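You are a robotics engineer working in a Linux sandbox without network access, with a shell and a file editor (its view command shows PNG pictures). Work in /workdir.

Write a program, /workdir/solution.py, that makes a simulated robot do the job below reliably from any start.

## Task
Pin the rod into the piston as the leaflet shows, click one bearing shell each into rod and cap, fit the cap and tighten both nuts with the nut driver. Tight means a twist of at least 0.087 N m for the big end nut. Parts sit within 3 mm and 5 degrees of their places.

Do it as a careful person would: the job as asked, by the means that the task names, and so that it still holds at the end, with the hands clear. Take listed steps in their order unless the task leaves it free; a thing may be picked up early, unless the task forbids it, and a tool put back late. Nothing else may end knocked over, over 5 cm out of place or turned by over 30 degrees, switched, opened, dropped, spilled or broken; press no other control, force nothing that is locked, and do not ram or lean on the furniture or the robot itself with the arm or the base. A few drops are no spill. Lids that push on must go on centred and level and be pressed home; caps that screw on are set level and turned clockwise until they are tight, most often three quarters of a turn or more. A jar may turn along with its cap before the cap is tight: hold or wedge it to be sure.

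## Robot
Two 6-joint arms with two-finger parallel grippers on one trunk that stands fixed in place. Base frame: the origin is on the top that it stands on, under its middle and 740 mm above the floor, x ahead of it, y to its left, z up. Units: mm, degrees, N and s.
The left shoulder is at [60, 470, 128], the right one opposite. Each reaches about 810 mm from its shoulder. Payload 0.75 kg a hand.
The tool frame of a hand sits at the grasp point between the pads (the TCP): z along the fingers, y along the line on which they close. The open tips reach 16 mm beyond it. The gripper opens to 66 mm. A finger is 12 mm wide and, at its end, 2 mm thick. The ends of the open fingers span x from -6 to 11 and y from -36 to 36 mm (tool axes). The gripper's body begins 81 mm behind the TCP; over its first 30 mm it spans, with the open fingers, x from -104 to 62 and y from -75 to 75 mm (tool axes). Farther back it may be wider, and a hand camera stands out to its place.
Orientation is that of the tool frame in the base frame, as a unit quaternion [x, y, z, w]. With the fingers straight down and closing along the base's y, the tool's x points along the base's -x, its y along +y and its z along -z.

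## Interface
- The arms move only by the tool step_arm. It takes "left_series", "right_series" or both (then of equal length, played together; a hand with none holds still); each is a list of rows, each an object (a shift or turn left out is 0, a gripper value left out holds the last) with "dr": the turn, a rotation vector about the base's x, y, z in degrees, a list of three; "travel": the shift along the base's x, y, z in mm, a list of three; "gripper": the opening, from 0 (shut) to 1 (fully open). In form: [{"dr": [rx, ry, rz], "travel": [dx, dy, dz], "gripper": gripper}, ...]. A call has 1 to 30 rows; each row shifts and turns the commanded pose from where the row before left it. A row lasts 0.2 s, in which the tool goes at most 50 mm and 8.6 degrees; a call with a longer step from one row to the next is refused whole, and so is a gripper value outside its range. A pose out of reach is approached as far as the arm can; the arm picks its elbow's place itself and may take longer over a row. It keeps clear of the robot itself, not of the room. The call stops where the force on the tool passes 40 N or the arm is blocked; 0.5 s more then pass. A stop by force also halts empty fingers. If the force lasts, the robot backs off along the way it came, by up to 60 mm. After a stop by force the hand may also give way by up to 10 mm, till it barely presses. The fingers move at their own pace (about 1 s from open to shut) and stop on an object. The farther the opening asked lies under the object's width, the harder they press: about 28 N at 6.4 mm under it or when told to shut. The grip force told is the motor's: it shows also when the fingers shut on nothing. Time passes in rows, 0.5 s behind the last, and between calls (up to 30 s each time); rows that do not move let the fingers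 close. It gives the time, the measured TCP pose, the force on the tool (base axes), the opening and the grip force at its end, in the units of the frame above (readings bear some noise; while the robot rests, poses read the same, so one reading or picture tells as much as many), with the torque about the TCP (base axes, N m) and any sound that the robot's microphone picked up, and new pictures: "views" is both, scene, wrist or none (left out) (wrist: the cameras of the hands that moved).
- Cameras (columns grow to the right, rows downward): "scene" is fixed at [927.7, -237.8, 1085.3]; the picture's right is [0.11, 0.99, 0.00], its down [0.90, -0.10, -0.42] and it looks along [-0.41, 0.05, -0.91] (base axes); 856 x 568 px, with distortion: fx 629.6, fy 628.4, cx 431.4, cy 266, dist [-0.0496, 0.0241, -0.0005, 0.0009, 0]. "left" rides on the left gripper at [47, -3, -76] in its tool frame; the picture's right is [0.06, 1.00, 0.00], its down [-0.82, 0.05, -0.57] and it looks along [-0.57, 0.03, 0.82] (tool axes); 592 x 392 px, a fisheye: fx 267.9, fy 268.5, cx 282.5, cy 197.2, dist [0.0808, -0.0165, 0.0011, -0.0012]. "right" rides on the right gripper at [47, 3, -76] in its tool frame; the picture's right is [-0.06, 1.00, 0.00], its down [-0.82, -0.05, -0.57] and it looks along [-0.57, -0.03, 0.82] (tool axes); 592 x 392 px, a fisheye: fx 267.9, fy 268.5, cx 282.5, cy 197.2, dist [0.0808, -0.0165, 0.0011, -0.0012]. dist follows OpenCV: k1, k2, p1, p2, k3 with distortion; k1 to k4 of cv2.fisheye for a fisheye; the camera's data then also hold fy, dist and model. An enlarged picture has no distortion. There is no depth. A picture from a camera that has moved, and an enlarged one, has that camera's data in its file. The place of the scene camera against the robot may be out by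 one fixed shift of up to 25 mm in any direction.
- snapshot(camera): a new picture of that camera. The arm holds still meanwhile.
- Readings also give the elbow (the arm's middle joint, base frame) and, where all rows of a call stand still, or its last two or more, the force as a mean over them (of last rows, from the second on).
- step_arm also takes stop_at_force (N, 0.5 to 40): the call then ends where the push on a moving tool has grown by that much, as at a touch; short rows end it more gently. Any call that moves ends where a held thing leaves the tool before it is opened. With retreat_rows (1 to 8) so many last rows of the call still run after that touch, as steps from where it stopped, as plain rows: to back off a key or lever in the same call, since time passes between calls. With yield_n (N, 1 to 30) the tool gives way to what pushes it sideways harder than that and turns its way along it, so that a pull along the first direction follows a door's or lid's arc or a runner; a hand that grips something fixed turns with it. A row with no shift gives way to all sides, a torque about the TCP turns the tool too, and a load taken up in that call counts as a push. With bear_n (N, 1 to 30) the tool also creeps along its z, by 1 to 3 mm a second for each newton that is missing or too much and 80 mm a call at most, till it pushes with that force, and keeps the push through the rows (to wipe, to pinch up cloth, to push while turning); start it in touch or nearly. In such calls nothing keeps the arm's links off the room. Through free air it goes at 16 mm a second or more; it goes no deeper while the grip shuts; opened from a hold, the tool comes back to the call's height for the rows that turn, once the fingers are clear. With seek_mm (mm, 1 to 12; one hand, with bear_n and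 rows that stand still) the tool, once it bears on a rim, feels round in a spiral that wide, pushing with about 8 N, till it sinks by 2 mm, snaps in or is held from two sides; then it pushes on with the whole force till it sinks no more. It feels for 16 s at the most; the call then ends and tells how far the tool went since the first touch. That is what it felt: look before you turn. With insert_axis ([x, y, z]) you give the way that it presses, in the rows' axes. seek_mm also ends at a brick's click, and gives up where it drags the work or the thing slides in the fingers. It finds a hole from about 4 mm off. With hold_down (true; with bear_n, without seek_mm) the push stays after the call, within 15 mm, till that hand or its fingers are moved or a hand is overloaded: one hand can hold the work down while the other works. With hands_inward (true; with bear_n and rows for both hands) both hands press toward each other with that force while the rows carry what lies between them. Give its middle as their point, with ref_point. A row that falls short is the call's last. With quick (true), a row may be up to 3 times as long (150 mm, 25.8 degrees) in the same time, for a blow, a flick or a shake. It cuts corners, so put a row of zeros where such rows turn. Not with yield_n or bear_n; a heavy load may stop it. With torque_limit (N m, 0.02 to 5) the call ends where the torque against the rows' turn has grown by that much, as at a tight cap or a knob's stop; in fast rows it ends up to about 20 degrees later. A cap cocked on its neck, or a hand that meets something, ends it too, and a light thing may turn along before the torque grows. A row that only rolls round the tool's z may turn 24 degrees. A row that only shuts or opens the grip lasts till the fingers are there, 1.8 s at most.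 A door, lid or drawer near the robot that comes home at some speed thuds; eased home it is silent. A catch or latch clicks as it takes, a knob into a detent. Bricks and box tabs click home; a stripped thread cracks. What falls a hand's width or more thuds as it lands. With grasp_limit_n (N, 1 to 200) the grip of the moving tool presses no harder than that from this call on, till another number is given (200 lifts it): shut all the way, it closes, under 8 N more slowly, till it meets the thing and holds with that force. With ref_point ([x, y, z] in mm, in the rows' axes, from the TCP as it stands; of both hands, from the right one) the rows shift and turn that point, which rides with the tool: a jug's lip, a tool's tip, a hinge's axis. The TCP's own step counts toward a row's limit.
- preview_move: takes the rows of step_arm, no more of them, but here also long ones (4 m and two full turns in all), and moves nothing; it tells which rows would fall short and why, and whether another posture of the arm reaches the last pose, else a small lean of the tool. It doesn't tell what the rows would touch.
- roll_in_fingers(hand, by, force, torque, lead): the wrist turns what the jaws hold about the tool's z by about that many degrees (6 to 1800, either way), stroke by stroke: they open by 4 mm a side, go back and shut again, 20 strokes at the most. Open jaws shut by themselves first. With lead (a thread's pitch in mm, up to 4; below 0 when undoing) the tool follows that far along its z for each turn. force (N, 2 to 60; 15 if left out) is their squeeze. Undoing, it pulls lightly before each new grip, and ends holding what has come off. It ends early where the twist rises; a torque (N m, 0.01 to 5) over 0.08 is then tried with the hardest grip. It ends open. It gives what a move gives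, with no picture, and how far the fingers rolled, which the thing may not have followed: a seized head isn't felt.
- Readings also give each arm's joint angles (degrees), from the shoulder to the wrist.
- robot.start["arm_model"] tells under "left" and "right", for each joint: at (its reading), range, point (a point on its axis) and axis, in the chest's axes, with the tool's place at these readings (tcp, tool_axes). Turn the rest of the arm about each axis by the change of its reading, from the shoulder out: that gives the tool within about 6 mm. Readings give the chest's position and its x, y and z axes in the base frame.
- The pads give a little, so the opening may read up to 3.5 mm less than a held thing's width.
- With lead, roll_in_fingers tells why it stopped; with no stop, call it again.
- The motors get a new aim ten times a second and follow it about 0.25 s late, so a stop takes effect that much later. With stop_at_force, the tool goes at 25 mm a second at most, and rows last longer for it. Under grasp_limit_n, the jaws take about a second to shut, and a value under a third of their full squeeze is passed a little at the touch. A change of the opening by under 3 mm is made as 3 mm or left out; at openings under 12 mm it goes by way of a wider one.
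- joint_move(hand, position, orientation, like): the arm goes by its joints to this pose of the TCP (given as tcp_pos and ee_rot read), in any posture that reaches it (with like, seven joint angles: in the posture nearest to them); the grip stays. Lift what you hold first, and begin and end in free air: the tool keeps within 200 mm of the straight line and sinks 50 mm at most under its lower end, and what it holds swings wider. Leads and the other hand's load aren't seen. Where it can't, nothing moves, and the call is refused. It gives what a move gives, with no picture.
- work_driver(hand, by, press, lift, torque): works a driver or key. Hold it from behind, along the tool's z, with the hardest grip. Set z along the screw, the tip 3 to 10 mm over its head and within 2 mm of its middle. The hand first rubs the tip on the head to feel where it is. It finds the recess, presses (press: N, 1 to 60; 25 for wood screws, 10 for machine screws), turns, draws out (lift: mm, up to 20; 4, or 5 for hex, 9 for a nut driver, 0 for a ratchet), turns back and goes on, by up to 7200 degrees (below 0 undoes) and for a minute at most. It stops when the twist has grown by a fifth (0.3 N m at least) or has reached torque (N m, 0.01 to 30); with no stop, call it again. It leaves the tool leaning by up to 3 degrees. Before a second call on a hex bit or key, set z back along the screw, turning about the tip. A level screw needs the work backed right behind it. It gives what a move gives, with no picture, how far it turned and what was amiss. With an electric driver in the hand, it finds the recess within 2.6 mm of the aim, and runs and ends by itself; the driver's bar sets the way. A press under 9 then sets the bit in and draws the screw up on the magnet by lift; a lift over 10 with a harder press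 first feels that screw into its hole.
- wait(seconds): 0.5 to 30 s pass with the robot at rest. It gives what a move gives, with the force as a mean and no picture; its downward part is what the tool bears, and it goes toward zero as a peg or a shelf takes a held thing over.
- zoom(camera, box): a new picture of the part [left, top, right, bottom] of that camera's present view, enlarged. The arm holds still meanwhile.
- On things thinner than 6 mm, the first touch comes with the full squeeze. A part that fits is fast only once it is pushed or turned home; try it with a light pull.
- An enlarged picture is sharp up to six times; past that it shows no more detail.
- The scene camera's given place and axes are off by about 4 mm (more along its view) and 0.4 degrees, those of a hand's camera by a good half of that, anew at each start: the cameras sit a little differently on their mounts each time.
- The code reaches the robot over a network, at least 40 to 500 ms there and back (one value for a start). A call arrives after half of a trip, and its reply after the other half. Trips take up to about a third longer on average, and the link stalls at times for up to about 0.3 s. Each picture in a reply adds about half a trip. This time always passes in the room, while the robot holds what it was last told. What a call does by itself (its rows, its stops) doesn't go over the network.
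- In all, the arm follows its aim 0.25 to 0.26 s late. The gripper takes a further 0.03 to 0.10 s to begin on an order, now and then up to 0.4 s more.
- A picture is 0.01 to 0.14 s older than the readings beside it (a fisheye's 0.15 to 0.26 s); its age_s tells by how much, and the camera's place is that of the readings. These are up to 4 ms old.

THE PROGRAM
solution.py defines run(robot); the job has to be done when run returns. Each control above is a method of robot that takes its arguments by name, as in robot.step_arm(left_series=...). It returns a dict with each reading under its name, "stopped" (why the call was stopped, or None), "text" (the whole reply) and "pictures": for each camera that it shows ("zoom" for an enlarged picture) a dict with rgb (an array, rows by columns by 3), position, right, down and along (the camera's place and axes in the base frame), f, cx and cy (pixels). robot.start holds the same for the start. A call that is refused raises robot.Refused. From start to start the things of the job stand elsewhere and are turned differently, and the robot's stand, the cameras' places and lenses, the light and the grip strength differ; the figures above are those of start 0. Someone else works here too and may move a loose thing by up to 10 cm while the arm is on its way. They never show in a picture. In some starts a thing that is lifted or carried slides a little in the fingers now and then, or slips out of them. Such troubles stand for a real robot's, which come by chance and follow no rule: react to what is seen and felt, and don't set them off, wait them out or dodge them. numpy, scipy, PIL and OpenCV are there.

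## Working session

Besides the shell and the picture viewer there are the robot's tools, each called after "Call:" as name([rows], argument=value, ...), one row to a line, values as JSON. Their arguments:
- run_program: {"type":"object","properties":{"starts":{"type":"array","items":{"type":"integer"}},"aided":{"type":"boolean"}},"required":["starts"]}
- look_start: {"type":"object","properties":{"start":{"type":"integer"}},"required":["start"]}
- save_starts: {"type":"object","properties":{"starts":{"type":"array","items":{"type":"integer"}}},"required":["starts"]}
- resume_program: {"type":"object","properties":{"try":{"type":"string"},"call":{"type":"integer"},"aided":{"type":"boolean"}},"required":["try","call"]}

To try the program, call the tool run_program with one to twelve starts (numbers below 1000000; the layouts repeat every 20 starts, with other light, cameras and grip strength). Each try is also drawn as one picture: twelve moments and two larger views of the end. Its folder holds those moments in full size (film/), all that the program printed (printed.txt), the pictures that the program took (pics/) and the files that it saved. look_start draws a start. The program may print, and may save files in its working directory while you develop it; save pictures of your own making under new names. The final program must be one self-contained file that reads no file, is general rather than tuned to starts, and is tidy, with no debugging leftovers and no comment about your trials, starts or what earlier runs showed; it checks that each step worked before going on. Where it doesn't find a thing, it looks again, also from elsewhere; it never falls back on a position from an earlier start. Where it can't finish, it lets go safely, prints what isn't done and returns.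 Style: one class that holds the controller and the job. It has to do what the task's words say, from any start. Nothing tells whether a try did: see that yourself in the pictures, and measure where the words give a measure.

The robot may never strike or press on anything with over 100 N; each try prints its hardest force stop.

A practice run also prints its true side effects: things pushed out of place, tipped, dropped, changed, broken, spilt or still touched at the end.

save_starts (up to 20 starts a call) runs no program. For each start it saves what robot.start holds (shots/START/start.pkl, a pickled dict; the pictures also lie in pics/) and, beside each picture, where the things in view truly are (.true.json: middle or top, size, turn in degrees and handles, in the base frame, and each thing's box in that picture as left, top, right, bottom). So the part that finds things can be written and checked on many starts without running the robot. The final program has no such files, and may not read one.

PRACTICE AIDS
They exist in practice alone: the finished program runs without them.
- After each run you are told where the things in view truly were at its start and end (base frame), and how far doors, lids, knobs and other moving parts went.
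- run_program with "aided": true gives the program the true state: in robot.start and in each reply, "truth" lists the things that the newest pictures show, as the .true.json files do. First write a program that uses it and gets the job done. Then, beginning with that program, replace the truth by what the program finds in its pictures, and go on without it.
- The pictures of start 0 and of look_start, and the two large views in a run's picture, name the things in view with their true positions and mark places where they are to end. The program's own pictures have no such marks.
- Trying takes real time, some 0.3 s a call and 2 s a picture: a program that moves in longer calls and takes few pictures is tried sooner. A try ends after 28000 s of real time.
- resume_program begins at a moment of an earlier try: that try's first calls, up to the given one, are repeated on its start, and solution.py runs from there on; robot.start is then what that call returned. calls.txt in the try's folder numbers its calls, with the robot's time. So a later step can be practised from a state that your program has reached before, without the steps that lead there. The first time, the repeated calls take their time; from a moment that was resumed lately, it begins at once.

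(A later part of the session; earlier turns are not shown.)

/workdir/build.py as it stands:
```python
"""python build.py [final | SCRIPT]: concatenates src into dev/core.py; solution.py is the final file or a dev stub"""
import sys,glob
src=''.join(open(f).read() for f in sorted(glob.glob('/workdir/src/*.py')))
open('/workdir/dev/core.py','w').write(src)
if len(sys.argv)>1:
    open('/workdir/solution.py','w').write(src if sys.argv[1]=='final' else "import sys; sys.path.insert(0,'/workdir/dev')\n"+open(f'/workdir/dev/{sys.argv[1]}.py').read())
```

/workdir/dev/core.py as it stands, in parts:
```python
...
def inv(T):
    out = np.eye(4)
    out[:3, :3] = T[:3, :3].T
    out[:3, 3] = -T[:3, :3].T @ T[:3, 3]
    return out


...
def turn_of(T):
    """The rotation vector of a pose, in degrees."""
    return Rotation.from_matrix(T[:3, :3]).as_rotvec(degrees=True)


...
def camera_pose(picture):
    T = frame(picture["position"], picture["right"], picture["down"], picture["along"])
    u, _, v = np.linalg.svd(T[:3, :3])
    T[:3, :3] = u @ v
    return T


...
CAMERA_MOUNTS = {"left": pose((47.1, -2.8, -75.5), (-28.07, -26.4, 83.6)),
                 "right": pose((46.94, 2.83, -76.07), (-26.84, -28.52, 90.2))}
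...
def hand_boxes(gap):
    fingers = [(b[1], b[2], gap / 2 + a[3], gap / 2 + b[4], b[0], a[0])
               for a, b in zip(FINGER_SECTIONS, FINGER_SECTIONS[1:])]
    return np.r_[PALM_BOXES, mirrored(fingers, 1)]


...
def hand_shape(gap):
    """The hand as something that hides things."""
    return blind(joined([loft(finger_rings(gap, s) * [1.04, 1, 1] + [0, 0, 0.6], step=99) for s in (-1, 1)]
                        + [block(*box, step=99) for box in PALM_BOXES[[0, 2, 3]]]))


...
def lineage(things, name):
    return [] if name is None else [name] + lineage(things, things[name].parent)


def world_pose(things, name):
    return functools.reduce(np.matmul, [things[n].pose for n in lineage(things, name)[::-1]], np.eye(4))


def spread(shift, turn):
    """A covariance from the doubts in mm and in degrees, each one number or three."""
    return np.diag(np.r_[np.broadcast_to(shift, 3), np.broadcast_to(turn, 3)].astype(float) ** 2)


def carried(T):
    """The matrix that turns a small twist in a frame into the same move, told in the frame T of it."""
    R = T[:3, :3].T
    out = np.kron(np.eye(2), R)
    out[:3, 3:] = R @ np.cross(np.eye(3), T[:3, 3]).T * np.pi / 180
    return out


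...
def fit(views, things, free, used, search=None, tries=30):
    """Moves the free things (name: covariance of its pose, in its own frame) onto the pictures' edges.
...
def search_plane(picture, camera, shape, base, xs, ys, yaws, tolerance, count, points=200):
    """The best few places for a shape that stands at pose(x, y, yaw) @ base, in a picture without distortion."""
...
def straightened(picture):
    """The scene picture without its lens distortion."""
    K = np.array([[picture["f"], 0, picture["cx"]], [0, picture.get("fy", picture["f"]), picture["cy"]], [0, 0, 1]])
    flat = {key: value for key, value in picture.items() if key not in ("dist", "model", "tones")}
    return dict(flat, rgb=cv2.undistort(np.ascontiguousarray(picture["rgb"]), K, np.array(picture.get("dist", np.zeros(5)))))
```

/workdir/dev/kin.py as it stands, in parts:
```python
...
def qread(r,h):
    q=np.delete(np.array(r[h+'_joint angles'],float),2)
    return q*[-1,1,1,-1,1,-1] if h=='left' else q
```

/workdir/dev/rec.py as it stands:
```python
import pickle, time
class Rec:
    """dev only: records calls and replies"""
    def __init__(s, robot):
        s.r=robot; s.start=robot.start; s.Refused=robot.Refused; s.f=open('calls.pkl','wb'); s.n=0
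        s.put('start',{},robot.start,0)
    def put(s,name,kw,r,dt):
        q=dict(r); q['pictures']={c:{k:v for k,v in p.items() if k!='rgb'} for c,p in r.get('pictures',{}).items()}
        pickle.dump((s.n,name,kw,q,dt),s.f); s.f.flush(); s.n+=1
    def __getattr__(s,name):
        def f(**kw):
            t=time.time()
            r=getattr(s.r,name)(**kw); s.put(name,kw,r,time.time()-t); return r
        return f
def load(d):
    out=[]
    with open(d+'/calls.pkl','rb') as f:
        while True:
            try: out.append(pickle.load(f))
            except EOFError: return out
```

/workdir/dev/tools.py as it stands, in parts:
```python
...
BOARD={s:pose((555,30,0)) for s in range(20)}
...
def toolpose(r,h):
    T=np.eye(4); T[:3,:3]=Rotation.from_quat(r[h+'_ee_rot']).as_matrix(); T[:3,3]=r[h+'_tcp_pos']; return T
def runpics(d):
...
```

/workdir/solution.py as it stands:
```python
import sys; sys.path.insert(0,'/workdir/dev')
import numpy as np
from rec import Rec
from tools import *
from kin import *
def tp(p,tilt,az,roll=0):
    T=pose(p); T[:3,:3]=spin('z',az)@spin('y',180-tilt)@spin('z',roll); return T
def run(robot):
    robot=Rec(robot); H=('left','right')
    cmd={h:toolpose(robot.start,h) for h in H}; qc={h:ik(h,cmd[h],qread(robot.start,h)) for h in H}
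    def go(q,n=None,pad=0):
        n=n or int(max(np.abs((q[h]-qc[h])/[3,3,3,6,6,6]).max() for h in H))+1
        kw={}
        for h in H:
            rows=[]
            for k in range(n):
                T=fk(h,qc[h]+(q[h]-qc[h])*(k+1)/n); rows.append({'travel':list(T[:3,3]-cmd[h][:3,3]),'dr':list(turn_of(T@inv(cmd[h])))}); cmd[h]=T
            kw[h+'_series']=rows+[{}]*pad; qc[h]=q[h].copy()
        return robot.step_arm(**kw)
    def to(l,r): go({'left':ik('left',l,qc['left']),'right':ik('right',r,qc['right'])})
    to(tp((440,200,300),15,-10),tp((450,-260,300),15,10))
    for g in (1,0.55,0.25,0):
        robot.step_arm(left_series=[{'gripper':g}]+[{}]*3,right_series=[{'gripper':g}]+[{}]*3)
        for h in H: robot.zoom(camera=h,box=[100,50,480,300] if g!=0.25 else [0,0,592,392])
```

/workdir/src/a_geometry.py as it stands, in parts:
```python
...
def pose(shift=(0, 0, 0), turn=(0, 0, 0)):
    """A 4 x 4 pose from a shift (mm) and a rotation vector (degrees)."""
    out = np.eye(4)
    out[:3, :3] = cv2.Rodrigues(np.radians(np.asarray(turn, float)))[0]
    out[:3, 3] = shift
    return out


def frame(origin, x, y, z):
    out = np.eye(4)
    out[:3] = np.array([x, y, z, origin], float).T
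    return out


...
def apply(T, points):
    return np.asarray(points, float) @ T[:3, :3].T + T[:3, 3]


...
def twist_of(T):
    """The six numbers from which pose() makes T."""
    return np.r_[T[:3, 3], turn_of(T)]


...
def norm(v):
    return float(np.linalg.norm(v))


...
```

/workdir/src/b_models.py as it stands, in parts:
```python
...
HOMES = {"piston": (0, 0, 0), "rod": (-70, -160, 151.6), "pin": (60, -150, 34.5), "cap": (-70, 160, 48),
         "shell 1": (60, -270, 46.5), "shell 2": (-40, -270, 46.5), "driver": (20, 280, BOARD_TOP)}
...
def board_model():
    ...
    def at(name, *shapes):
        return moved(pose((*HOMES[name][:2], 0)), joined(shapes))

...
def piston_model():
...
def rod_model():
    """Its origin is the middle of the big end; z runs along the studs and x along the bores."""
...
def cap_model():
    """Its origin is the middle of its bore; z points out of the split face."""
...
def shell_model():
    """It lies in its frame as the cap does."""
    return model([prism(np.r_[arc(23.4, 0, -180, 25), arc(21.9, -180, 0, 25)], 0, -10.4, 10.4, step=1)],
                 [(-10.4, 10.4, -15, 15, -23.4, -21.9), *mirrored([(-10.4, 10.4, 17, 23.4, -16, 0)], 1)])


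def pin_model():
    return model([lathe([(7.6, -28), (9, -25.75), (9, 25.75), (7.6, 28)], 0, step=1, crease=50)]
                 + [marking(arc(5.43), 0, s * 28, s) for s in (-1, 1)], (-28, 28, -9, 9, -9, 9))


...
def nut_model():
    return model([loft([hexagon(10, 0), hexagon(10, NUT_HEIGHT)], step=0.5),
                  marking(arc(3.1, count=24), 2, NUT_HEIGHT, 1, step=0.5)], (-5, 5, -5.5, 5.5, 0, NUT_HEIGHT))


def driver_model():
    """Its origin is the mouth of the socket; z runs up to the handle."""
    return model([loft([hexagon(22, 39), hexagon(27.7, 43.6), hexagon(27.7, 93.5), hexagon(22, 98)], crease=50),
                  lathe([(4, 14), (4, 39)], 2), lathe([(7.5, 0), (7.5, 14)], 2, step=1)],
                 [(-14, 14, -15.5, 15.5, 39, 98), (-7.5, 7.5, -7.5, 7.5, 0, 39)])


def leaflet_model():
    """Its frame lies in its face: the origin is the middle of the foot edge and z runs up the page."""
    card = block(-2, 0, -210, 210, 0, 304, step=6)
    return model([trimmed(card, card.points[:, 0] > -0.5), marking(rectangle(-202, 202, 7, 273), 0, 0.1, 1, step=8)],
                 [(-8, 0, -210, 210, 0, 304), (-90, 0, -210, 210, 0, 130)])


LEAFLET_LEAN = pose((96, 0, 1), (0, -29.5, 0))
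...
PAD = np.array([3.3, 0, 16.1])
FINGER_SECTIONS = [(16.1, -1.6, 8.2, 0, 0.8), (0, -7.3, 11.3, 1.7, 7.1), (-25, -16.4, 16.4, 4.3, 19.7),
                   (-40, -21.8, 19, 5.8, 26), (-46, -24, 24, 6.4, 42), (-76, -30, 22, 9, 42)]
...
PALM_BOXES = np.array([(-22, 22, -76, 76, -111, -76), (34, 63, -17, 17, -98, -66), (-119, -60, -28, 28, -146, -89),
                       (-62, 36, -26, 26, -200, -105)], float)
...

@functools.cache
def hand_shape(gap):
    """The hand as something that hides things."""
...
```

```bash
cd /workdir && cat > src/d_arm.py <<'E'


# ---------------------------------------------------------------- the arms
# A posture is six joint angles in degrees, told as for the right arm. Functions of postures take any number of them.

SIDES = ("left", "right")
OTHER = {"left": "right", "right": "left"}
SHOULDERS = {"left": np.array([60.0, 470, 128]), "right": np.array([60.0, -470, 128])}
ELBOW, FOREARM, HAND_LENGTH = np.array([60.0, 0, 300]), 300.0, 199.7
JOINT_RANGE = np.array([(-150, 150), (-95, 64), (33, 165), (-168, 168), (12, 112), (-168, 168)], float)
LEVERS = np.array([9, 9, 7, 3, 4, 2.0])
ARM_BOXES = [np.array([(-20, 20, -20, 20, 60, 280), (-25, 90, -35, 35, 270, 335)], float),
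             np.array([(-25, 25, -25, 25, 0, 170), (-32, 32, -32, 32, 170, 320)], float)]
ROOM_BOXES = np.array([(-70, 70, -70, 70, 0, 900), (-300, 480, -1100, -640, 0, 320)], float)
FOOT_BOXES = np.array([(-100, 100, -100, 100, -128, -90), (-55, 55, -55, 55, -90, 45)], float)


def spin(axis, angles):
    """Poses that are turned about axis 0, 1 or 2, one for each angle."""
    c, s = np.cos(np.radians(angles)), np.sin(np.radians(angles))
    i, j = (axis + 1) % 3, (axis + 2) % 3
    out = np.zeros(np.shape(c) + (4, 4)) + np.eye(4)
    out[..., i, i], out[..., i, j], out[..., j, i], out[..., j, j] = c, -s, s, c
    return out


def links(side, posture):
    """The poses of upper arm, forearm and tool in the base frame."""
    q = np.asarray(posture, float).T
    upper = pose(SHOULDERS[side]) @ spin(2, q[0]) @ spin(1, q[1])
    fore = upper @ pose(ELBOW) @ spin(1, q[2])
    return upper, fore, fore @ pose(FOREARM * Z) @ spin(2, q[3]) @ spin(1, q[4]) @ spin(2, q[5]) @ pose(HAND_LENGTH * Z)


def tool_pose(side, posture):
    return links(side, posture)[2]


def jacobian(side, posture):
    """The tool's twist, in its own axes, for a degree of each joint."""
    back = inv(tool_pose(side, posture))
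    return np.array([twist_of(back @ T) * 100 for T in tool_pose(side, posture + 0.01 * np.eye(6))]).T


def posture_for(side, T):
    """The posture that gives the tool this pose in the base frame, with a straight elbow where it is too far."""
    x, y, z = (T[..., :3, 3] - HAND_LENGTH * T[..., :3, 2] - SHOULDERS[side]).T
    upper, offset = norm(ELBOW), np.degrees(np.arctan2(ELBOW[0], ELBOW[2]))
    bend = np.arccos(np.clip((x * x + y * y + z * z - upper ** 2 - FOREARM ** 2) / (2 * upper * FOREARM), -1, 1))
    lean = np.arctan2(np.hypot(x, y), z) - np.arctan2(FOREARM * np.sin(bend), upper + FOREARM * np.cos(bend))
    heading, lean, bend = np.degrees([np.arctan2(y, x), lean, bend])
    W = spin(1, -lean - bend) @ spin(2, -heading) @ T
    wrist = np.degrees([np.arctan2(W[..., 1, 2], W[..., 0, 2]), np.arccos(W[..., 2, 2].clip(-1, 1)),
                        np.arctan2(W[..., 2, 1], -W[..., 2, 0])])
    return np.array([heading, lean - offset, bend + offset, *wrist]).T


def joint_room(posture):
    """How many degrees the nearest joint is from the end of its range."""
    return np.minimum(posture - JOINT_RANGE[:, 0], JOINT_RANGE[:, 1] - posture).min(-1)


def read_pose(reply, side):
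    return pose(reply[side + "_tcp_pos"], Rotation.from_quat(reply[side + "_ee_rot"]).as_rotvec(degrees=True))


def read_posture(reply, side):
    """The joint readings, made finer by the reading of the tool's pose."""
    q = np.delete(np.array(reply[side + "_joint angles"], float), 2) * ([-1, 1, 1, -1, 1, -1] if side == "left" else 1)
    weights = 1 / np.array([0.1, 0.1, 0.1, 0.04, 0.04, 0.04])
    miss = twist_of(inv(tool_pose(side, q)) @ read_pose(reply, side))
    return q + np.linalg.lstsq(np.r_[jacobian(side, q) * weights[:, None], np.eye(6) / 0.04],
                               np.r_[miss * weights, np.zeros(6)], rcond=None)[0]


# ---------------------------------------------------------------- keeping clear

def box_points(boxes, step):
    """Points all over the faces of boxes."""
    out = []
    for box in boxes:
        grid = np.stack(np.meshgrid(*[np.linspace(a, b, int((b - a) / step) + 2) for a, b in box.reshape(3, 2)]), -1)
        grid = grid.reshape(-1, 3)
        out.append(grid[np.isclose(np.repeat(grid, 2, 1), box).any(1)])
    return np.concatenate(out)


def bundled(points, pads, size=16):
    """A body of points, each with a padding, sorted into small bundles that can be passed over when far."""
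    groups = [np.arange(len(points))]
    while max(map(len, groups)) > size:
        group = groups.pop(int(np.argmax([len(g) for g in groups])))
        groups += np.array_split(group[np.argsort(points[group, np.ptp(points[group], axis=0).argmax()])], 2)
    index = np.array([np.resize(g, size) for g in groups])
    points, pads = points[index].astype(np.float32), np.broadcast_to(pads, len(points))[index].astype(np.float32)
    centres = points.mean(1)
    return Record(points=points, pads=pads, centres=centres,
                  radii=(np.linalg.norm(points - centres[:, None], axis=2) + pads).max(1))


@functools.cache
def hand_body(gap):
    """The hand, padded the more the farther from the fingertips."""
    heights = np.r_[16.1, 13:-10:-3, -12:-77:-6]
    sections = np.array(FINGER_SECTIONS)[::-1]
    sections = np.array([heights] + [np.interp(heights, sections[:, 0], sections[:, k]) for k in range(1, 5)]).T
    points = [box_points([np.array([x0, x1, gap / 2 + y0, gap / 2 + y1, z, z])], 4 if z > -12 else 9)
              for z, x0, x1, y0, y1 in sections]
    points = np.unique(np.concatenate(points), axis=0)
    points = np.r_[points, points * [1, -1, 1], box_points(PALM_BOXES, 16)]
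    return bundled(points, 0.045 * (PAD[2] - points[:, 2]))


ARM_BODIES = [bundled(box_points(boxes, 22), 8.0) for boxes in ARM_BOXES]


def obstacles(placed):
    """(pose, boxes) pairs as the ways into each box's own frame and its half sizes."""
    boxes = [(T, box.reshape(3, 2)) for T, some in placed for box in np.asarray(some, float).reshape(-1, 6)]
    return Record(back=np.array([inv(T @ pose(box.mean(1))) for T, box in boxes], np.float32)[:, :3],
                  half=np.array([np.ptp(box, axis=1) / 2 for _, box in boxes], np.float32))


def box_distance(points, half):
    beyond = np.abs(points) - half
    outside = np.maximum(beyond, 0)
    inside = np.minimum(np.maximum(np.maximum(beyond[..., 0], beyond[..., 1]), beyond[..., 2]), 0)
    return np.sqrt(np.einsum("...i,...i", outside, outside)) + inside


def clearance(poses, body, boxes, far):
    """How near a body comes to the boxes at each of its poses, up to the distance far."""
    local = boxes.back @ poses.reshape(-1, 1, 4, 4).astype(np.float32)
    out = np.full(len(local), float(far))
    middle = body.centres.mean(0)
    size = (np.linalg.norm(body.centres - middle, axis=1) + body.radii).max()
    n, b = np.nonzero(box_distance(local[..., :3] @ middle + local[..., 3], boxes.half) < size + far)
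    R, shift, half = local[n, b, :, :3].transpose(0, 2, 1), local[n, b, None, :, 3], boxes.half[b, None]
    k, c = np.nonzero(box_distance(body.centres @ R + shift, half) < body.radii + far)
    np.minimum.at(out, n[k], (box_distance(body.points[c] @ R[k] + shift[k], half[k]) - body.pads[c]).min(1))
    return out


OWN_FOREARM = obstacles([(np.eye(4), (-25, 25, -25, 25, 0, 215))])


def arm_clearance(side, postures, base, bodies, boxes, far):
    """How near an arm on this base, with these bodies at its tool, comes to the boxes and to itself."""
    upper, fore, tool = links(side, np.atleast_2d(postures))
    pairs = [(upper, ARM_BODIES[0]), (fore, ARM_BODIES[1])] + [(tool, body) for body in bodies]
    folded = clearance(np.linalg.solve(fore, tool), bodies[0], OWN_FOREARM, max(far - 20, 0)) + 20
    return np.min([clearance(base @ T, body, boxes, far) for T, body in pairs] + [folded], 0)


def between(a, b, step):
    """Postures from a to b, without a, about step mm apart."""
    return np.linspace(a, b, int(norm((b - a) * LEVERS) / step) + 2)[1:]


def plan_path(start, goal, room, margin):
    """Postures between which the arm can go straight and keep the margin (less near ends that have less), or None."""
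    ends = np.array([start, goal])
    have = room(ends) - 0.5
    dice = np.random.default_rng(0)

    def free_part(a, b):
        way = between(a, b, 14)
        away = np.linalg.norm((way[:, None] - ends) * LEVERS, axis=2)
        good = room(way) >= np.minimum(margin, (have + 0.1 * np.maximum(away - 30, 0)).min(1))
        return way if good.all() else way[:good.argmin()]

    def free(a, b):
        way = free_part(a, b)
        return len(way) and np.allclose(way[-1], b)

    def grow(tree, aim):
        near = min(tree, key=lambda path: norm((path[-1] - aim) * LEVERS))
        way = free_part(near[-1], aim)
        arrived = len(way) and np.allclose(way[-1], aim)
        if len(way) > 2 or arrived:
            tree.append(near + [way[-1 if arrived else -2]])
        return arrived

    trees = [[start]], [[goal]]
    path = [start, goal] if free(start, goal) else None
    for count in range(400 * (path is None)):
        tree, other = trees[count % 2], trees[1 - count % 2]
        aim = start + (goal - start) * dice.random() + dice.normal(size=6) * (40 + count) / np.sqrt(LEVERS * 3)
        aim = (aim - [0, 15, 0, 0, 0, 0]).clip(*JOINT_RANGE.T)
        grow(tree, aim)
        if len(tree) > 1 and grow(other, tree[-1][-1]):
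            path = trees[0][-1] + trees[1][-1][-2::-1]
            break
    for _ in range(30 * (path is not None and len(path) > 2)):
        i, j = np.sort(dice.choice(len(path) - 1, 2, replace=False))
        a, b = (path[k] + (path[k + 1] - path[k]) * share
                for k, share in zip((i, j), dice.uniform(-0.3, 1.3, 2).clip(0, 1)))
        if free(a, b):
            path = path[:i + 1] + [a, b] + path[j + 1:]
    return path
E
python - <<'E'
import re
s=open('/workdir/src/b_models.py').read()
i=s.index('@functools.cache\ndef hand_points')
s=s[:i].rstrip()+'\n'
open('/workdir/src/b_models.py','w').write(s)
E
python build.py; cd dev; cat > t_arm.py <<'E'
from tools import *
import time
np.set_printoptions(precision=2,suppress=True,linewidth=200)
q=np.array([20,10,80,30,70,-40.]); T=tool_pose('right',q); print(posture_for('right',T), posture_for('right',tool_pose('right',np.array([q,q+1]))))
d=pickle.load(open('/workdir/shots/0/start.pkl','rb'))
for h in SIDES: print(read_posture(d,h),twist_of(inv(tool_pose(h,read_posture(d,h)))@read_pose(d,h)))
M=dict(board=board_model(),piston=piston_model(),rod=rod_model(),cap=cap_model(),pin=pin_model(),driver=driver_model(),leaflet=leaflet_model()); M['shell 1']=M['shell 2']=shell_model()
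base=inv(BOARD[0])
O=obstacles([(np.eye(4),M['board'].boxes),(pose((-312,-64,0))@LEAFLET_LEAN,M['leaflet'].boxes),(base,ROOM_BOXES)]+[(pose(p),M[n].boxes) for n,p in HOMES.items()])
t=time.time(); b=hand_body(66); print(b.points.shape,len(O.half),time.time()-t)
room=lambda Q:arm_clearance('right',Q,base,[b],O,25)
def tp(p,tilt,az,roll=0): return pose(p)@spin(2,az)@spin(1,180-tilt)@spin(2,roll)
g=posture_for('right',BOARD[0]@tp((-70,0,120),70,0)); print(g,room(g))
g2=posture_for('right',BOARD[0]@tp((60,-270,70),30,60,60)); print(g2,room(g2))
t=time.time(); print(room(between(g,g2,14)),time.time()-t)
for a,c in ((read_posture(d,'right'),g),(g,g2)):
    t=time.time(); p=plan_path(a,c,room,20); print(np.array(p),time.time()-t)
E
python t_arm.py
```

```text
[ 20.  10.  80.  30.  70. -40.] [[ 20.  10.  80.  30.  70. -40.]
 [ 21.  11.  81.  31.  71. -39.]]
[-50.05   5.07  81.83  -0.1   93.93 -49.82] [ 0.1   0.02  0.01 -0.01 -0.03 -0.02]
[-40.42   2.79  77.86  -0.07 101.02 -40.2 ] [ 0.1   0.05  0.07 -0.01 -0.06 -0.  ]
(128, 16, 3) 48 0.005276203155517578
[ 64.61  49.47  57.81 -76.3   60.9   99.15] [-11.97]
[15.86 39.14 66.3  25.22 54.8   4.77] [-1.16]
[-11.52 -11.86 -11.96 -11.21 -10.39  -9.59 -11.42 -11.61 -11.42  -9.96 -10.46 -12.69 -11.35 -11.09 -11.12 -10.53 -12.83 -13.81 -11.98 -11.78 -10.93 -11.07 -10.89 -11.35 -11.3   -8.84  -8.71 -10.45
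  -7.06  -0.87   1.99   2.64   3.57   4.77   2.95  -0.06  -1.4   -2.85  -3.51  -3.01  -3.28  -1.16] 0.011968851089477539
[[-40.42   2.79  77.86  -0.07 101.02 -40.2 ]
 [-28.5    4.31  74.47  -9.31  91.49 -23.76]
 [ 52.61  37.16  58.04 -68.66  56.31  84.37]
 [ 61.43  45.94  57.79 -74.32  59.34  95.28]
 [ 61.43  45.94  57.79 -74.32  59.34  95.28]
 [ 64.61  49.47  57.81 -76.3   60.9   99.15]] 0.09311032295227051
[[ 64.61  49.47  57.81 -76.3   60.9   99.15]
 [ 64.61  49.47  57.81 -76.3   60.9   99.15]
 [ 51.6   23.84  55.2  -43.85  45.02  92.1 ]
 [ 51.6   23.84  55.2  -43.85  45.02  92.1 ]
 [ 51.6   23.84  55.2  -43.85  45.02  92.1 ]
 [ 15.86  39.14  66.3   25.22  54.8    4.77]
 [ 15.86  39.14  66.3   25.22  54.8    4.77]] 0.13007211685180664
```

```bash
cd /workdir/dev && cat > study.py <<'E'
from tools import *
import time,itertools
np.set_printoptions(precision=1,suppress=True,linewidth=200)
M=dict(board=board_model(),piston=piston_model(),rod=rod_model(),cap=cap_model(),pin=pin_model(),driver=driver_model(),leaflet=leaflet_model()); M['shell 1']=M['shell 2']=shell_model(); M['nut']=nut_model()
def truth(s): return json.load(open(f'/workdir/shots/{s}/pics/000_scene.true.json'))['things']
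def leaflet(s):
    tr=[x for x in truth(s) if x['name']=='piston leaflet']
    return inv(BOARD[s])@pose((*tr[0]['centre'][:2],0),(0,0,tr[0]['yaw']-90))@LEAFLET_LEAN if tr else pose((-312,0,0))@LEAFLET_LEAN
def obs(s,places,skip=()):
    base=inv(BOARD[s])
    return obstacles([(np.eye(4),M['board'].boxes),(leaflet(s),M['leaflet'].boxes),(base,ROOM_BOXES)]+[(T,M[n].boxes) for n,T in places.items() if n not in skip])
def home(): return {n:pose(p) for n,p in HOMES.items()}
def grip(p,tilt,az,roll=0,depth=5): return pose(p)@spin(2,az)@spin(1,180-tilt)@spin(2,roll)@pose(-PAD+depth*Z)
def rate(s,side,Ts,gap,O,far=8):
    base=inv(BOARD[s]); Q=posture_for(side,BOARD[s]@np.array(Ts)); jr=joint_room(Q); c=np.full(len(Q),-99.)
    ok=jr>-1
    if ok.any(): c[ok]=arm_clearance(side,Q[ok],base,[hand_body(gap)],O,far)
    return jr,c,Q
LAY=[0,1,2,3,4,5,9,10,11,15,16]
if __name__=='__main__':
    for s in range(20): print(s,twist_of(leaflet(s)@inv(LEAFLET_LEAN))[[0,1,5]],[np.round(apply(inv(BOARD[s]),x['centre'])).tolist() for x in truth(s) if 'nut' in x['name'] and 'driver' not in x['name']])
    for s in LAY:
      for side in SIDES:
        C=list(itertools.product((-50,-60,-70,-80),range(30,101,5),(0,180),(0,180),(3,8)))
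        G=np.array([grip((0,0,z),t,az,r,d) for z,t,az,r,d in C])
        O=obs(s,home(),['rod']); res=[]
        for T,gap in ((pose(HOMES['rod']),32),(pose(HOMES['rod'])@pose(45*Z),22),(pose((0,0,166)),30),(pose((0,0,166+42)),22)):
            jr,c,Q=rate(s,side,T@G,gap,O); res.append((jr,c))
        jr=np.min([r[0] for r in res],0); c=np.min([r[1] for r in res],0); b=np.argsort(-np.minimum(jr,c))[:3]
        if c[b[0]]>-50: print(s,side,[(C[i],round(jr[i],1),round(c[i],1)) for i in b])
E
python study.py | sed 's/np.float64//g'
```

```text
0 [-312.  -64.    0.] [[-160.0, 78.0, 20.0], [-98.0, 234.0, 20.0]]
1 [-299.  118.   -3.] [[-134.0, 42.0, 20.0], [-98.0, 94.0, 20.0]]
2 [-312.    0.    0.] [[13.0, 165.0, 20.0], [-63.0, 98.0, 20.0]]
3 [-332.  -39.  -13.] [[-164.0, 141.0, 20.0], [-134.0, 200.0, 20.0]]
4 [-349.   94.   11.] [[-132.0, 189.0, 20.0], [13.0, 161.0, 20.0]]
5 [-299.   64.    3.] [[49.0, -188.0, 20.0], [43.0, 159.0, 20.0]]
6 [-324.  -92.    5.] [[-32.0, 243.0, 20.0], [-135.0, -73.0, 20.0]]
7 [-310.   82.    2.] [[-32.0, -123.0, 20.0], [-136.0, 81.0, 20.0]]
8 [-357.   64.    4.] [[-62.0, 230.0, 20.0], [-97.0, 88.0, 20.0]]
9 [-343.  -90.    1.] [[-116.0, 17.0, 20.0], [-121.0, 159.0, 20.0]]
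10 [-308.  -17.    1.] [[-112.0, -93.0, 20.0], [-154.0, -26.0, 20.0]]
11 [-341.  -45.    0.] [[26.0, 198.0, 20.0], [139.0, 222.0, 5.0]]
12 [-336.  -22.    2.] [[-83.0, 80.0, 20.0], [-123.0, -74.0, 20.0]]
13 [-338.    5.   -1.] [[-162.0, 87.0, 20.0], [-101.0, 76.0, 20.0]]
14 [-326.   71.    8.] [[-85.0, 230.0, 20.0], [3.0, 192.0, 20.0]]
15 [-328.   42.    5.] [[-120.0, 21.0, 20.0], [94.0, 2.0, 20.0]]
16 [-317.7  -57.2    4. ] [[44.0, -127.0, 20.0], [137.0, -105.0, 5.0]]
17 [-328.   64.   10.] [[-131.0, -51.0, 20.0], [-51.0, 245.0, 20.0]]
18 [-343.   20.   10.] [[2.0, 176.0, 20.0], [-48.0, 245.0, 20.0]]
19 [-327.  -21.    8.] [[15.0, 171.0, 20.0], [-124.0, -57.0, 20.0]]
0 right [((-70, 65, 0, 0, 8), (-0.8), (-11.7)), ((-60, 70, 0, 0, 3), (5.5), (-11.7)), ((-50, 75, 0, 0, 3), (6.5), (-11.7))]
1 right [((-50, 75, 0, 180, 3), (6.3), (-1.2)), ((-60, 75, 0, 0, 3), (5.8), (-1.9)), ((-70, 75, 0, 0, 3), (5.0), (-1.9))]
2 right [((-60, 70, 0, 0, 8), (3.7), (-10.6)), ((-70, 65, 0, 0, 8), (-0.8), (-10.6)), ((-70, 65, 0, 0, 3), (1.2), (-11.0))]
3 right [((-50, 75, 0, 0, 3), (6.5), (-1.9)), ((-50, 75, 0, 180, 3), (6.3), (-2.0)), ((-50, 70, 0, 180, 3), (5.9), (-2.3))]
4 right [((-50, 75, 0, 180, 3), (6.3), (-1.2)), ((-50, 75, 0, 0, 3), (6.5), (-1.9)), ((-60, 75, 0, 0, 3), (5.8), (-1.9))]
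5 right [((-50, 60, 0, 0, 3), (24.6), (-3.4)), ((-50, 50, 0, 0, 3), (23.9), (-4.0)), ((-50, 55, 0, 0, 3), (24.5), (-4.0))]
9 right [((-50, 55, 0, 180, 3), (17.2), (-3.4)), ((-50, 65, 0, 0, 8), (17.9), (-3.4)), ((-50, 60, 0, 180, 3), (18.6), (-3.4))]
10 right [((-50, 60, 0, 0, 3), (25.6), (-3.4)), ((-50, 50, 0, 0, 3), (21.6), (-4.0)), ((-50, 55, 0, 0, 3), (22.8), (-4.0))]
11 right [((-50, 70, 0, 180, 3), (30.7), (-2.3)), ((-50, 75, 0, 0, 3), (20.9), (-3.0)), ((-50, 55, 0, 180, 3), (27.5), (-3.4))]
15 right [((-50, 65, 0, 0, 3), (24.3), (-3.4)), ((-50, 65, 0, 0, 8), (23.6), (-3.4)), ((-50, 60, 0, 0, 3), (24.6), (-3.4))]
16 right [((-50, 35, 0, 180, 3), (2.8), (-4.0)), ((-50, 45, 0, 0, 3), (1.2), (-4.0)), ((-50, 45, 0, 180, 3), (0.3), (-4.0))]
```

```bash
cd /workdir/dev && cat >> study.py <<'E'
def why(s,side,T,gap,O):
    base=inv(BOARD[s]); q=posture_for(side,BOARD[s]@T); L=links(side,q); out=[]
    for nm,F,b in zip(('upper','fore','hand'),L,ARM_BODIES+[hand_body(gap)]):
        P=b.points.reshape(-1,3); W=apply(base@F,P)
        d=box_distance(np.einsum('bij,pj->bpi',O.back[:,:,:3],W)+O.back[:,None,:,3],O.half[:,None])-b.pads.reshape(-1)
        i,j=np.unravel_index(d.argmin(),d.shape); out.append(f'{nm} {d[i,j]:.1f} pt{P[j]} w{W[j]} box{O.half[i]*2}')
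    return f'q{q} '+min(out,key=lambda o:float(o.split()[1]))
E
cat > s1.py <<'E'
from study import *
for s in (0,1,2,16):
  for z,t,r in ((-55,75,0),(-55,75,180),(-55,60,0),(-55,45,0)):
    G=grip((0,0,z),t,0,r,3); O=obs(s,home(),['rod']); print(s,z,t,r)
    for T,gap in ((pose(HOMES['rod']),32),(pose(HOMES['rod'])@pose(45*Z),22),(pose((0,0,166)),30),(pose((0,0,166+42)),22)):
        print('   ',why(s,'right',T@G,gap,O))
E
python s1.py
```

```text
0 -55 75 0
    q[  57.1   27.6  107.2 -102.9   56.3  134.2] fore -12.0 pt[ 32.   10.7 212.9] w[-329.5 -225.   193.5] box[  8. 420. 304.]
    q[ 57.1  22.  105.8 -98.2  55.  125.9] fore -11.4 pt[ 32.   32.  212.9] w[-349.7 -216.9  228. ] box[  8. 420. 304.]
    q[ 59.9  57.8  45.2 -80.3  57.9  96.2] fore -11.2 pt[25.  -8.3 21.2] w[-336.7 -243.9  207.8] box[  8. 420. 304.]
    q[ 59.9  55.2  42.1 -76.9  59.1  89.7] fore -11.9 pt[-8.3 25.  21.2] w[-364.6 -225.6  255.3] box[  8. 420. 304.]
0 -55 75 180
    q[  57.3   28.3  107.5 -103.4   56.7  -44.6] hand -32.3 pt[-119.  -28. -146.] w[-255.3 -132.    19.6] box[ 90. 420. 130.]
    q[ 57.3  22.6 106.3 -98.9  55.3 -52.8] fore -11.8 pt[ 32.   32.  277.1] w[-323.8 -174.6  182.9] box[  8. 420. 304.]
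    q[ 60.   58.1  46.  -80.9  57.9 -82.6] fore -12.0 pt[-8.3  8.3  0. ] w[-358.1 -246.1  243.9] box[  8. 420. 304.]
    q[ 60.   55.2  43.4 -77.6  58.9 -88.9] upper -11.3 pt[ 70.8  35.  335. ] w[-367.5 -209.2  260.8] box[  8. 420. 304.]
0 -55 60 0
    q[ 54.5  23.2 102.3 -80.7  45.6 111.9] hand -4.2 pt[-13.9  32.2 -18. ] w[ -88.4 -127.8  127. ] box[ 42.  13. 130.]
    q[ 54.5  18.7  99.5 -74.   47.2 102.1] hand 13.4 pt[ 12.3 -20.6  -5. ] w[ -90.2 -180.6  142.8] box[ 42.  13. 130.]
    q[ 58.   59.9  31.3 -56.3  62.   73.8] fore -11.9 pt[-25.  25.   0.] w[-362.5 -240.7  251.6] box[  8. 420. 304.]
    q[ 58.   62.1  18.8 -52.4  68.   64.6] upper -11.8 pt[ 51.7  35.  335. ] w[-355.  -209.8  238.8] box[  8. 420. 304.]
0 -55 45 0
    q[ 50.8  22.4  94.  -51.5  44.4  82.9] hand -5.9 pt[ -6.6 -32.2 -18. ] w[ -85.  -192.2  125.6] box[ 42.  13. 130.]
    q[ 50.8  19.1  89.9 -46.3  49.3  75.3] hand 15.7 pt[ 9.4 14.2 10. ] w[ -76.5 -145.8  139.5] box[ 42.  13. 130.]
    q[ 55.3  66.1  11.3 -36.8  76.2  55.7] upper -12.0 pt[ 13.3  35.  313.3] w[-357.4 -240.2  242.7] box[  8. 420. 304.]
    q[ 55.3  62.4  11.3 -36.3  79.1  53.4] upper -11.9 pt[ 90.    0.  291.7] w[-323.9 -253.4  183.4] box[  8. 420. 304.]
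1 -55 75 0
    q[  57.1   27.6  107.2 -102.9   56.3  134.2] hand -1.9 pt[-11.7  29.1 -12. ] w[ -90.4 -130.9  117.6] box[ 42.  13. 130.]
    q[ 57.1  22.  105.8 -98.2  55.  125.9] hand 8.3 pt[ 12.9 -22.1  -8. ] w[ -92.9 -182.1  137.8] box[ 42.  13. 130.]
    q[ 59.9  57.8  45.2 -80.3  57.9  96.2] hand 2.2 pt[-13.9  31.2 -18. ] w[-25.6  31.2 135.6] box[10.8 13.  28. ]
    q[ 59.9  55.2  42.1 -76.9  59.1  89.7] hand 7.1 pt[  5.3 -24.1 -12. ] w[-24.8 -24.1 157.6] box[10.8 13.  28. ]
1 -55 75 180
    q[  57.3   28.3  107.5 -103.4   56.7  -44.6] hand -1.2 pt[ 5.2 27.1 -8. ] w[ -89.9 -187.1  103.9] box[ 42.  13. 130.]
    q[ 57.3  22.6 106.3 -98.9  55.3 -52.8] hand 5.8 pt[-10.2 -22.1  -8. ] w[ -93.9 -137.9  134. ] box[ 42.  13. 130.]
    q[ 60.   58.1  46.  -80.9  57.9 -82.6] hand -0.4 pt[-119.  -14.  -89.] w[-130.3   14.    19.3] box[300. 680.  15.]
    q[ 60.   55.2  43.4 -77.6  58.9 -88.9] hand 6.8 pt[  5.3 -24.1 -12. ] w[-23.7  24.1 161.4] box[10.8 13.  28. ]
1 -55 60 0
    q[ 54.5  23.2 102.3 -80.7  45.6 111.9] hand -4.2 pt[-13.9  32.2 -18. ] w[ -88.4 -127.8  127. ] box[ 42.  13. 130.]
    q[ 54.5  18.7  99.5 -74.   47.2 102.1] hand 13.4 pt[ 12.3 -20.6  -5. ] w[ -90.2 -180.6  142.8] box[ 42.  13. 130.]
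    q[ 58.   59.9  31.3 -56.3  62.   73.8] hand -1.3 pt[-16.   34.2 -24. ] w[-22.5  34.2 146.3] box[10.8 13.  28. ]
    q[ 58.   62.1  18.8 -52.4  68.   64.6] hand 7.1 pt[  5.3 -24.1 -12. ] w[-22.7 -24.1 163.8] box[10.8 13.  28. ]
1 -55 45 0
    q[ 50.8  22.4  94.  -51.5  44.4  82.9] hand -5.9 pt[ -6.6 -32.2 -18. ] w[ -85.  -192.2  125.6] box[ 42.  13. 130.]
    q[ 50.8  19.1  89.9 -46.3  49.3  75.3] hand 15.7 pt[ 9.4 14.2 10. ] w[ -76.5 -145.8  139.5] box[ 42.  13. 130.]
    q[ 55.3  66.1  11.3 -36.8  76.2  55.7] hand -3.9 pt[-13.9 -24.9 -18. ] w[-19.6 -39.  141.3] box[10.8 13.  28. ]
    q[ 55.3  62.4  11.3 -36.3  79.1  53.4] hand -5.7 pt[ -1.1 -15.4   7. ] w[-16.5 -37.5 152.6] box[10.8 13.  28. ]
2 -55 75 0
    q[  57.1   27.6  107.2 -102.9   56.3  134.2] fore -11.5 pt[ 32.   10.7 255.7] w[-313.  -199.5  163.3] box[  8. 420. 304.]
    q[ 57.1  22.  105.8 -98.2  55.  125.9] fore -11.0 pt[ 32.   32.  234.3] w[-340.5 -202.6  214.8] box[  8. 420. 304.]
    q[ 59.9  57.8  45.2 -80.3  57.9  96.2] fore -10.7 pt[ 8.3 25.  63.8] w[-342.8 -188.1  214.4] box[  8. 420. 304.]
    q[ 59.9  55.2  42.1 -76.9  59.1  89.7] upper -9.7 pt[ 90.  35. 335.] w[-361.3 -200.1  245.1] box[  8. 420. 304.]
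2 -55 75 180
    q[  57.3   28.3  107.5 -103.4   56.7  -44.6] hand -32.3 pt[-119.  -28. -146.] w[-255.3 -132.    19.6] box[ 90. 420. 130.]
    q[ 57.3  22.6 106.3 -98.9  55.3 -52.8] fore -11.8 pt[ 32.   32.  277.1] w[-323.8 -174.6  182.9] box[  8. 420. 304.]
    q[ 60.   58.1  46.  -80.9  57.9 -82.6] fore -11.9 pt[ 25.   25.  106.2] w[-325.  -155.5  185.7] box[  8. 420. 304.]
    q[ 60.   55.2  43.4 -77.6  58.9 -88.9] upper -9.0 pt[ 90.  35. 335.] w[-362.1 -199.7  245. ] box[  8. 420. 304.]
2 -55 60 0
    q[ 54.5  23.2 102.3 -80.7  45.6 111.9] hand -4.2 pt[-13.9  32.2 -18. ] w[ -88.4 -127.8  127. ] box[ 42.  13. 130.]
    q[ 54.5  18.7  99.5 -74.   47.2 102.1] hand 13.4 pt[ 12.3 -20.6  -5. ] w[ -90.2 -180.6  142.8] box[ 42.  13. 130.]
    q[ 58.   59.9  31.3 -56.3  62.   73.8] upper -11.5 pt[ 70.8  35.  335. ] w[-352.3 -205.5  234.8] box[  8. 420. 304.]
    q[ 58.   62.1  18.8 -52.4  68.   64.6] fore -9.4 pt[ 8.3 25.  42.5] w[-337.9 -201.3  213.6] box[  8. 420. 304.]
2 -55 45 0
    q[ 50.8  22.4  94.  -51.5  44.4  82.9] hand -5.9 pt[ -6.6 -32.2 -18. ] w[ -85.  -192.2  125.6] box[ 42.  13. 130.]
    q[ 50.8  19.1  89.9 -46.3  49.3  75.3] hand 15.7 pt[ 9.4 14.2 10. ] w[ -76.5 -145.8  139.5] box[ 42.  13. 130.]
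    q[ 55.3  66.1  11.3 -36.8  76.2  55.7] upper -11.8 pt[ 70.8  35.  335. ] w[-332.8 -204.8  198.9] box[  8. 420. 304.]
    q[ 55.3  62.4  11.3 -36.3  79.1  53.4] upper -8.2 pt[ 90.  35. 335.] w[-330.8 -201.9  203.4] box[  8. 420. 304.]
16 -55 75 0
    q[  33.4   11.4  136.9  163.8   44.2 -171.3] hand -13.4 pt[  36.  -26. -200.] w[-284.3 -186.   120.2] box[  8. 420. 304.]
    q[  33.4    3.2  135.2  160.1   34.7 -166.5] fore -11.9 pt[ 32.  -10.7 212.9] w[-356.9 -154.   243.8] box[  8. 420. 304.]
    q[  62.1   19.1  118.9 -151.    35.8  160.3] hand 2.2 pt[-13.9  31.2 -18. ] w[-25.6  31.2 135.6] box[10.8 13.  28. ]
    q[  62.1   13.3  117.2 -144.8   29.5  153. ] hand 7.1 pt[  5.3  24.1 -12. ] w[-24.8  24.1 157.6] box[10.8 13.  28. ]
16 -55 75 180
    q[ 33.3  12.5 137.4 164.2  45.7   8.2] hand -35.5 pt[-119.   28. -146.] w[-255.3 -188.    19.6] box[ 90. 420. 130.]
    q[ 33.3   4.  135.9 160.7  36.2  12.7] hand -13.4 pt[ -62.   26. -200.] w[-292.7 -186.   133.7] box[  8. 420. 304.]
    q[  62.2   19.8  119.4 -151.7   37.   -18.7] hand -0.4 pt[-119.  -14.  -89.] w[-130.3   14.    19.3] box[300. 680.  15.]
    q[  62.2   13.9  117.9 -145.9   30.6  -25.6] hand 6.8 pt[  5.3 -24.1 -12. ] w[-23.7  24.1 161.4] box[10.8 13.  28. ]
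16 -55 60 0
    q[  34.3    5.4  130.4  148.3   17.9 -155. ] hand -4.2 pt[-13.9 -32.2 -18. ] w[ -88.4 -192.2  127. ] box[ 42.  13. 130.]
    q[  34.3   -0.8  127.2  122.3   11.  -128.2] fore 12.4 pt[ 32.  -32.  212.9] w[-346.2 -174.8  276.8] box[  8. 420. 304.]
    q[  61.1   15.4  111.7 -113.2   15.2  122.2] hand -1.3 pt[-16.   34.2 -24. ] w[-22.5  34.2 146.3] box[10.8 13.  28. ]
    q[ 61.1  11.  108.7 -84.8  14.   92.9] hand 7.1 pt[  5.3  24.1 -12. ] w[-22.7  24.1 163.8] box[10.8 13.  28. ]
16 -55 45 0
    q[ 35.4   4.9 120.1  33.5  12.4 -39.8] hand -5.9 pt[ -6.6  32.2 -18. ] w[ -85.  -127.8  125.6] box[ 42.  13. 130.]
    q[ 35.4   0.5 115.9  20.   20.2 -25.7] hand 15.7 pt[ 9.4 14.2 10. ] w[ -76.5 -145.8  139.5] box[ 42.  13. 130.]
    q[ 59.8  16.4 100.4 -29.1  21.7  37.9] hand -6.1 pt[-18.2  36.8 -30. ] w[-15.3  36.8 156.7] box[10.8 13.  28. ]
    q[ 59.8  13.3  96.2 -22.4  28.3  30.5] hand 7.5 pt[ 13.7  24.1 -12. ] w[-25.1  24.1 163.4] box[10.8 13.  28. ]
```

```bash
cd /workdir
cat > src/e_job.py <<'E'


# ---------------------------------------------------------------- the job

SLACK = np.array([0.17, 0.62, 0.42, 0.2, 0.38, 0.33])
HAND_VIEW = (100, 50, 480, 300)


class Unfinished(Exception):
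    """A step could not be done."""


class PistonJob:
    """Drives the two arms and builds the piston and rod."""

    def __init__(self, robot):
        self.robot = robot
        self.models = {"board": board_model(), "leaflet": leaflet_model(), "piston": piston_model(), "rod": rod_model(),
                       "pin": pin_model(), "cap": cap_model(), "shell 1": shell_model(), "shell 2": shell_model(),
                       "driver": driver_model(), "nut 1": nut_model(), "nut 2": nut_model()}
        self.things = {name: Record(pose=pose(place), parent=None, shape=self.models[name].shape)
                       for name, place in {"board": (0, 0, 0), **HOMES}.items()}
        self.arms = {}
        for side in SIDES:
            command = read_pose(robot.start, side)
            self.arms[side] = Record(command=command, base=np.eye(4))
            self.things[side] = Record(pose=np.eye(4), parent=None, shape=None)
            self.things[side + " camera"] = Record(pose=CAMERA_MOUNTS[side], parent=side, shape=None)
        self.take_in(robot.start)

    # ------------------------------------------------------------ talking to the robot

    def take_in(self, reply):
        for side, arm in self.arms.items():
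            arm.posture, arm.gap = read_posture(reply, side), reply[side + "_finger_gap"]
            arm.force = np.array(reply[side + "_ft_force"])
            self.things[side].pose = self.true_pose(side, arm.posture)
            self.things[side].shape = hand_shape(round(arm.gap))
        return reply

    def true_pose(self, side, posture):
        return self.arms[side].base @ tool_pose(side, posture)

    def posture(self, side, T):
        return posture_for(side, inv(self.arms[side].base) @ T)

    def play(self, side, commands, gap=None, **options):
        """Sends the commanded postures as rows; returns the last reply, early if a call was stopped."""
        arm, rows = self.arms[side], []
        for T in tool_pose(side, np.array(commands)):
            travel, turn = T[:3, 3] - arm.command[:3, 3], turn_of(T @ inv(arm.command))
            count = int(max(norm(travel) / 45, norm(turn) / 8)) + 1
            travel, turn = np.round(travel / count, 1), np.round(turn / count, 2)
            rows += [{"travel": travel.tolist(), "dr": turn.tolist()} for _ in range(count)]
            arm.command = pose(arm.command[:3, 3] + count * travel, turn_of(pose(turn=count * turn) @ arm.command))
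        if gap is not None:
            rows[0]["gripper"] = float(np.clip(gap / 66, 0, 1))
        for part in np.array_split(rows, -(-len(rows) // 30)):
            reply = self.take_in(self.robot.step_arm(**{side + "_series": list(part)}, **options))
            if reply["stopped"]:
                arm.command = tool_pose(side, arm.posture)
                break
        return reply

    def follow(self, side, corners, step, rest=2, **options):
        """Goes through these postures, leading each joint by its slack, and leaves the joints amid their slack."""
        arm = self.arms[side]
        bias = posture_for(side, arm.command) - arm.posture
        corners = np.array([arm.posture, *corners])
        lengths = np.r_[0, np.cumsum(np.linalg.norm(np.diff(corners, axis=0) * LEVERS, axis=1))]
        share = np.linspace(0, 1, int(lengths[-1] / step * 1.25) + 2)
        share = share - 0.1 * np.sin(2 * np.pi * share)
        way = np.array([np.interp(share * lengths[-1], lengths, joint) for joint in corners.T]).T
        moves = np.diff(way, axis=0)
        commands = way[1:] + bias + SLACK * np.sign(np.round(moves, 4))
        return self.play(side, [*commands, *[commands[-1]] * rest, way[-1] + bias], **options)

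    # ------------------------------------------------------------ keeping clear

    def surroundings(self, side, without=()):
        """The boxes that this arm has to keep out of."""
        other = OTHER[side]
        base = self.arms[side].base
        placed = [(world_pose(self.things, name), self.models[name].boxes) for name in self.things
                  if name in self.models and name not in without and side not in lineage(self.things, name)]
        placed += [(base, ROOM_BOXES), (base @ pose(SHOULDERS[other]), FOOT_BOXES)]
        if other not in without:
            placed += [(self.arms[other].base @ T, boxes)
                       for T, boxes in zip(links(other, self.arms[other].posture), ARM_BOXES)]
            placed.append((self.things[other].pose, hand_boxes(self.arms[other].gap)))
        return obstacles(placed)

    def travel(self, side, goal, margin=22, gap=None, **options):
        """Goes to a posture through free air."""
        arm = self.arms[side]
        bodies = [hand_body(round(arm.gap))] + [hand_body(round(gap))] * (gap is not None) if gap else [hand_body(round(arm.gap))]
        boxes = self.surroundings(side)
        path = plan_path(arm.posture, goal, lambda q: arm_clearance(side, q, arm.base, bodies, boxes, margin + 1), margin)
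        if path is None:
            raise Unfinished("no free way for the %s arm" % side)
        return self.follow(side, path[1:], 40, gap=gap, **options)

    # ------------------------------------------------------------ looking

    def survey(self, picture):
        """Finds the board and the leaflet in a picture of the scene camera."""
        picture = straightened(picture)
        camera, view = camera_pose(picture), Record(picture=picture, carrier="scene", mount=np.eye(4))
        things = {name: thing for name, thing in self.things.items() if name in self.models}
        found = []
        for board, _ in search_plane(picture, camera, things["board"].shape, np.eye(4), np.arange(280, 700, 10),
                                     np.arange(-240, 241, 10), np.arange(-75, 76, 3), 3, 4):
            things["scene"] = Record(pose=inv(board) @ camera, parent=None, shape=None)
            C = carried(things["scene"].pose)
            result = fit([view], things, {"scene": C @ spread(12, (0.4, 0.4, 2)) @ C.T + spread(1, 0.3)}, set(things))
            found.append((result.score, things["scene"]))
        things["scene"] = self.things["scene"] = max(found, key=lambda item: item[0])[1]
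        board = camera @ inv(things["scene"].pose)
        for side, arm in self.arms.items():
            arm.base = inv(pose(board[:3, 3] * [1, 1, 0], turn_of(board) * Z))
            self.things[side].pose = self.true_pose(side, arm.posture)
        found, C = [], carried(LEAFLET_LEAN)
        for T, _ in search_plane(picture, things["scene"].pose, self.models["leaflet"].shape, LEAFLET_LEAN,
                                 np.arange(-460, -200, 8), np.arange(-260, 261, 8), np.arange(-30, 31, 2), 2, 6):
            things["leaflet"] = Record(pose=T, parent=None, shape=self.models["leaflet"].shape)
            result = fit([view], things, {"leaflet": C @ spread((6, 6, 0.5), (0.1, 0.1, 1.5)) @ C.T}, {"leaflet"})
            found.append((result.score, things["leaflet"]))
        self.things["leaflet"] = max(found, key=lambda item: item[0])[1]
E
cat > dev/x_collect.py <<'E'
from core import *
from rec import Rec
import pickle
def tp(p,tilt,az,roll=0): return pose(p)@spin(2,az)@spin(1,180-tilt)@spin(2,roll)
def run(robot):
    robot=Rec(robot); J=PistonJob(robot); J.survey(robot.start['pictures']['scene']); log=[]
    dice=np.random.default_rng(int(abs(robot.start['left_tcp_pos'][0])*10))
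    park={'left':np.array([-25,-20,90,0,100,0.]),'right':np.array([25,-20,90,0,100,0.])}
    for side in SIDES: J.travel(side,park[side],35)
    for side in SIDES:
        arm=J.arms[side]; boxes=J.surroundings(side); goals=[]
        spots=[(0,0,160),(0,0,60),(0,0,160),(-70,160,40),(20,280,70),(0,0,60)] if side=='left' else [(0,0,160),(0,0,60),(-70,-160,130),(60,-150,35),(0,-270,40),(-70,-160,80)]
        for spot in spots:
            n=0
            for k in range(3000):
                to=np.array(spot)-apply(arm.base,SHOULDERS[side]); az=np.degrees(np.arctan2(to[1],to[0]))+dice.uniform(-60,60)
                T=tp(spot,dice.uniform(10,85),az,dice.choice([0,0,0,180])+dice.normal()*25)@pose((-30,0,-dice.uniform(80,150)))
                q=J.posture(side,T)
                if joint_room(q)>2 and arm_clearance(side,q,arm.base,[hand_body(66)],boxes,40)[0]>32:
                    goals.append(q); n+=1
                    if n==3: break
        while goals:
            q=goals.pop(int(np.argmin([norm((g-arm.posture)*LEVERS) for g in goals])))
            r=J.travel(side,q,35,views='wrist'); log.append((side,'go',q,arm.posture.copy(),posture_for(side,arm.command),r['stopped']))
            if len(goals) in (4,12):
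                robot.zoom(camera=side,box=list(HAND_VIEW))
                for k in range(5):
                    g=q+dice.normal(size=6)*0.4
                    r=J.follow(side,[g],10,views='wrist'); log.append((side,'nudge',g,arm.posture.copy(),posture_for(side,arm.command),r['stopped']))
        J.travel(side,park[side],35)
    pickle.dump((log,{n:t.pose for n,t in J.things.items()},J.arms['left'].base),open('log.pkl','wb'))
E
python build.py x_collect
```

```text
(no output)
```

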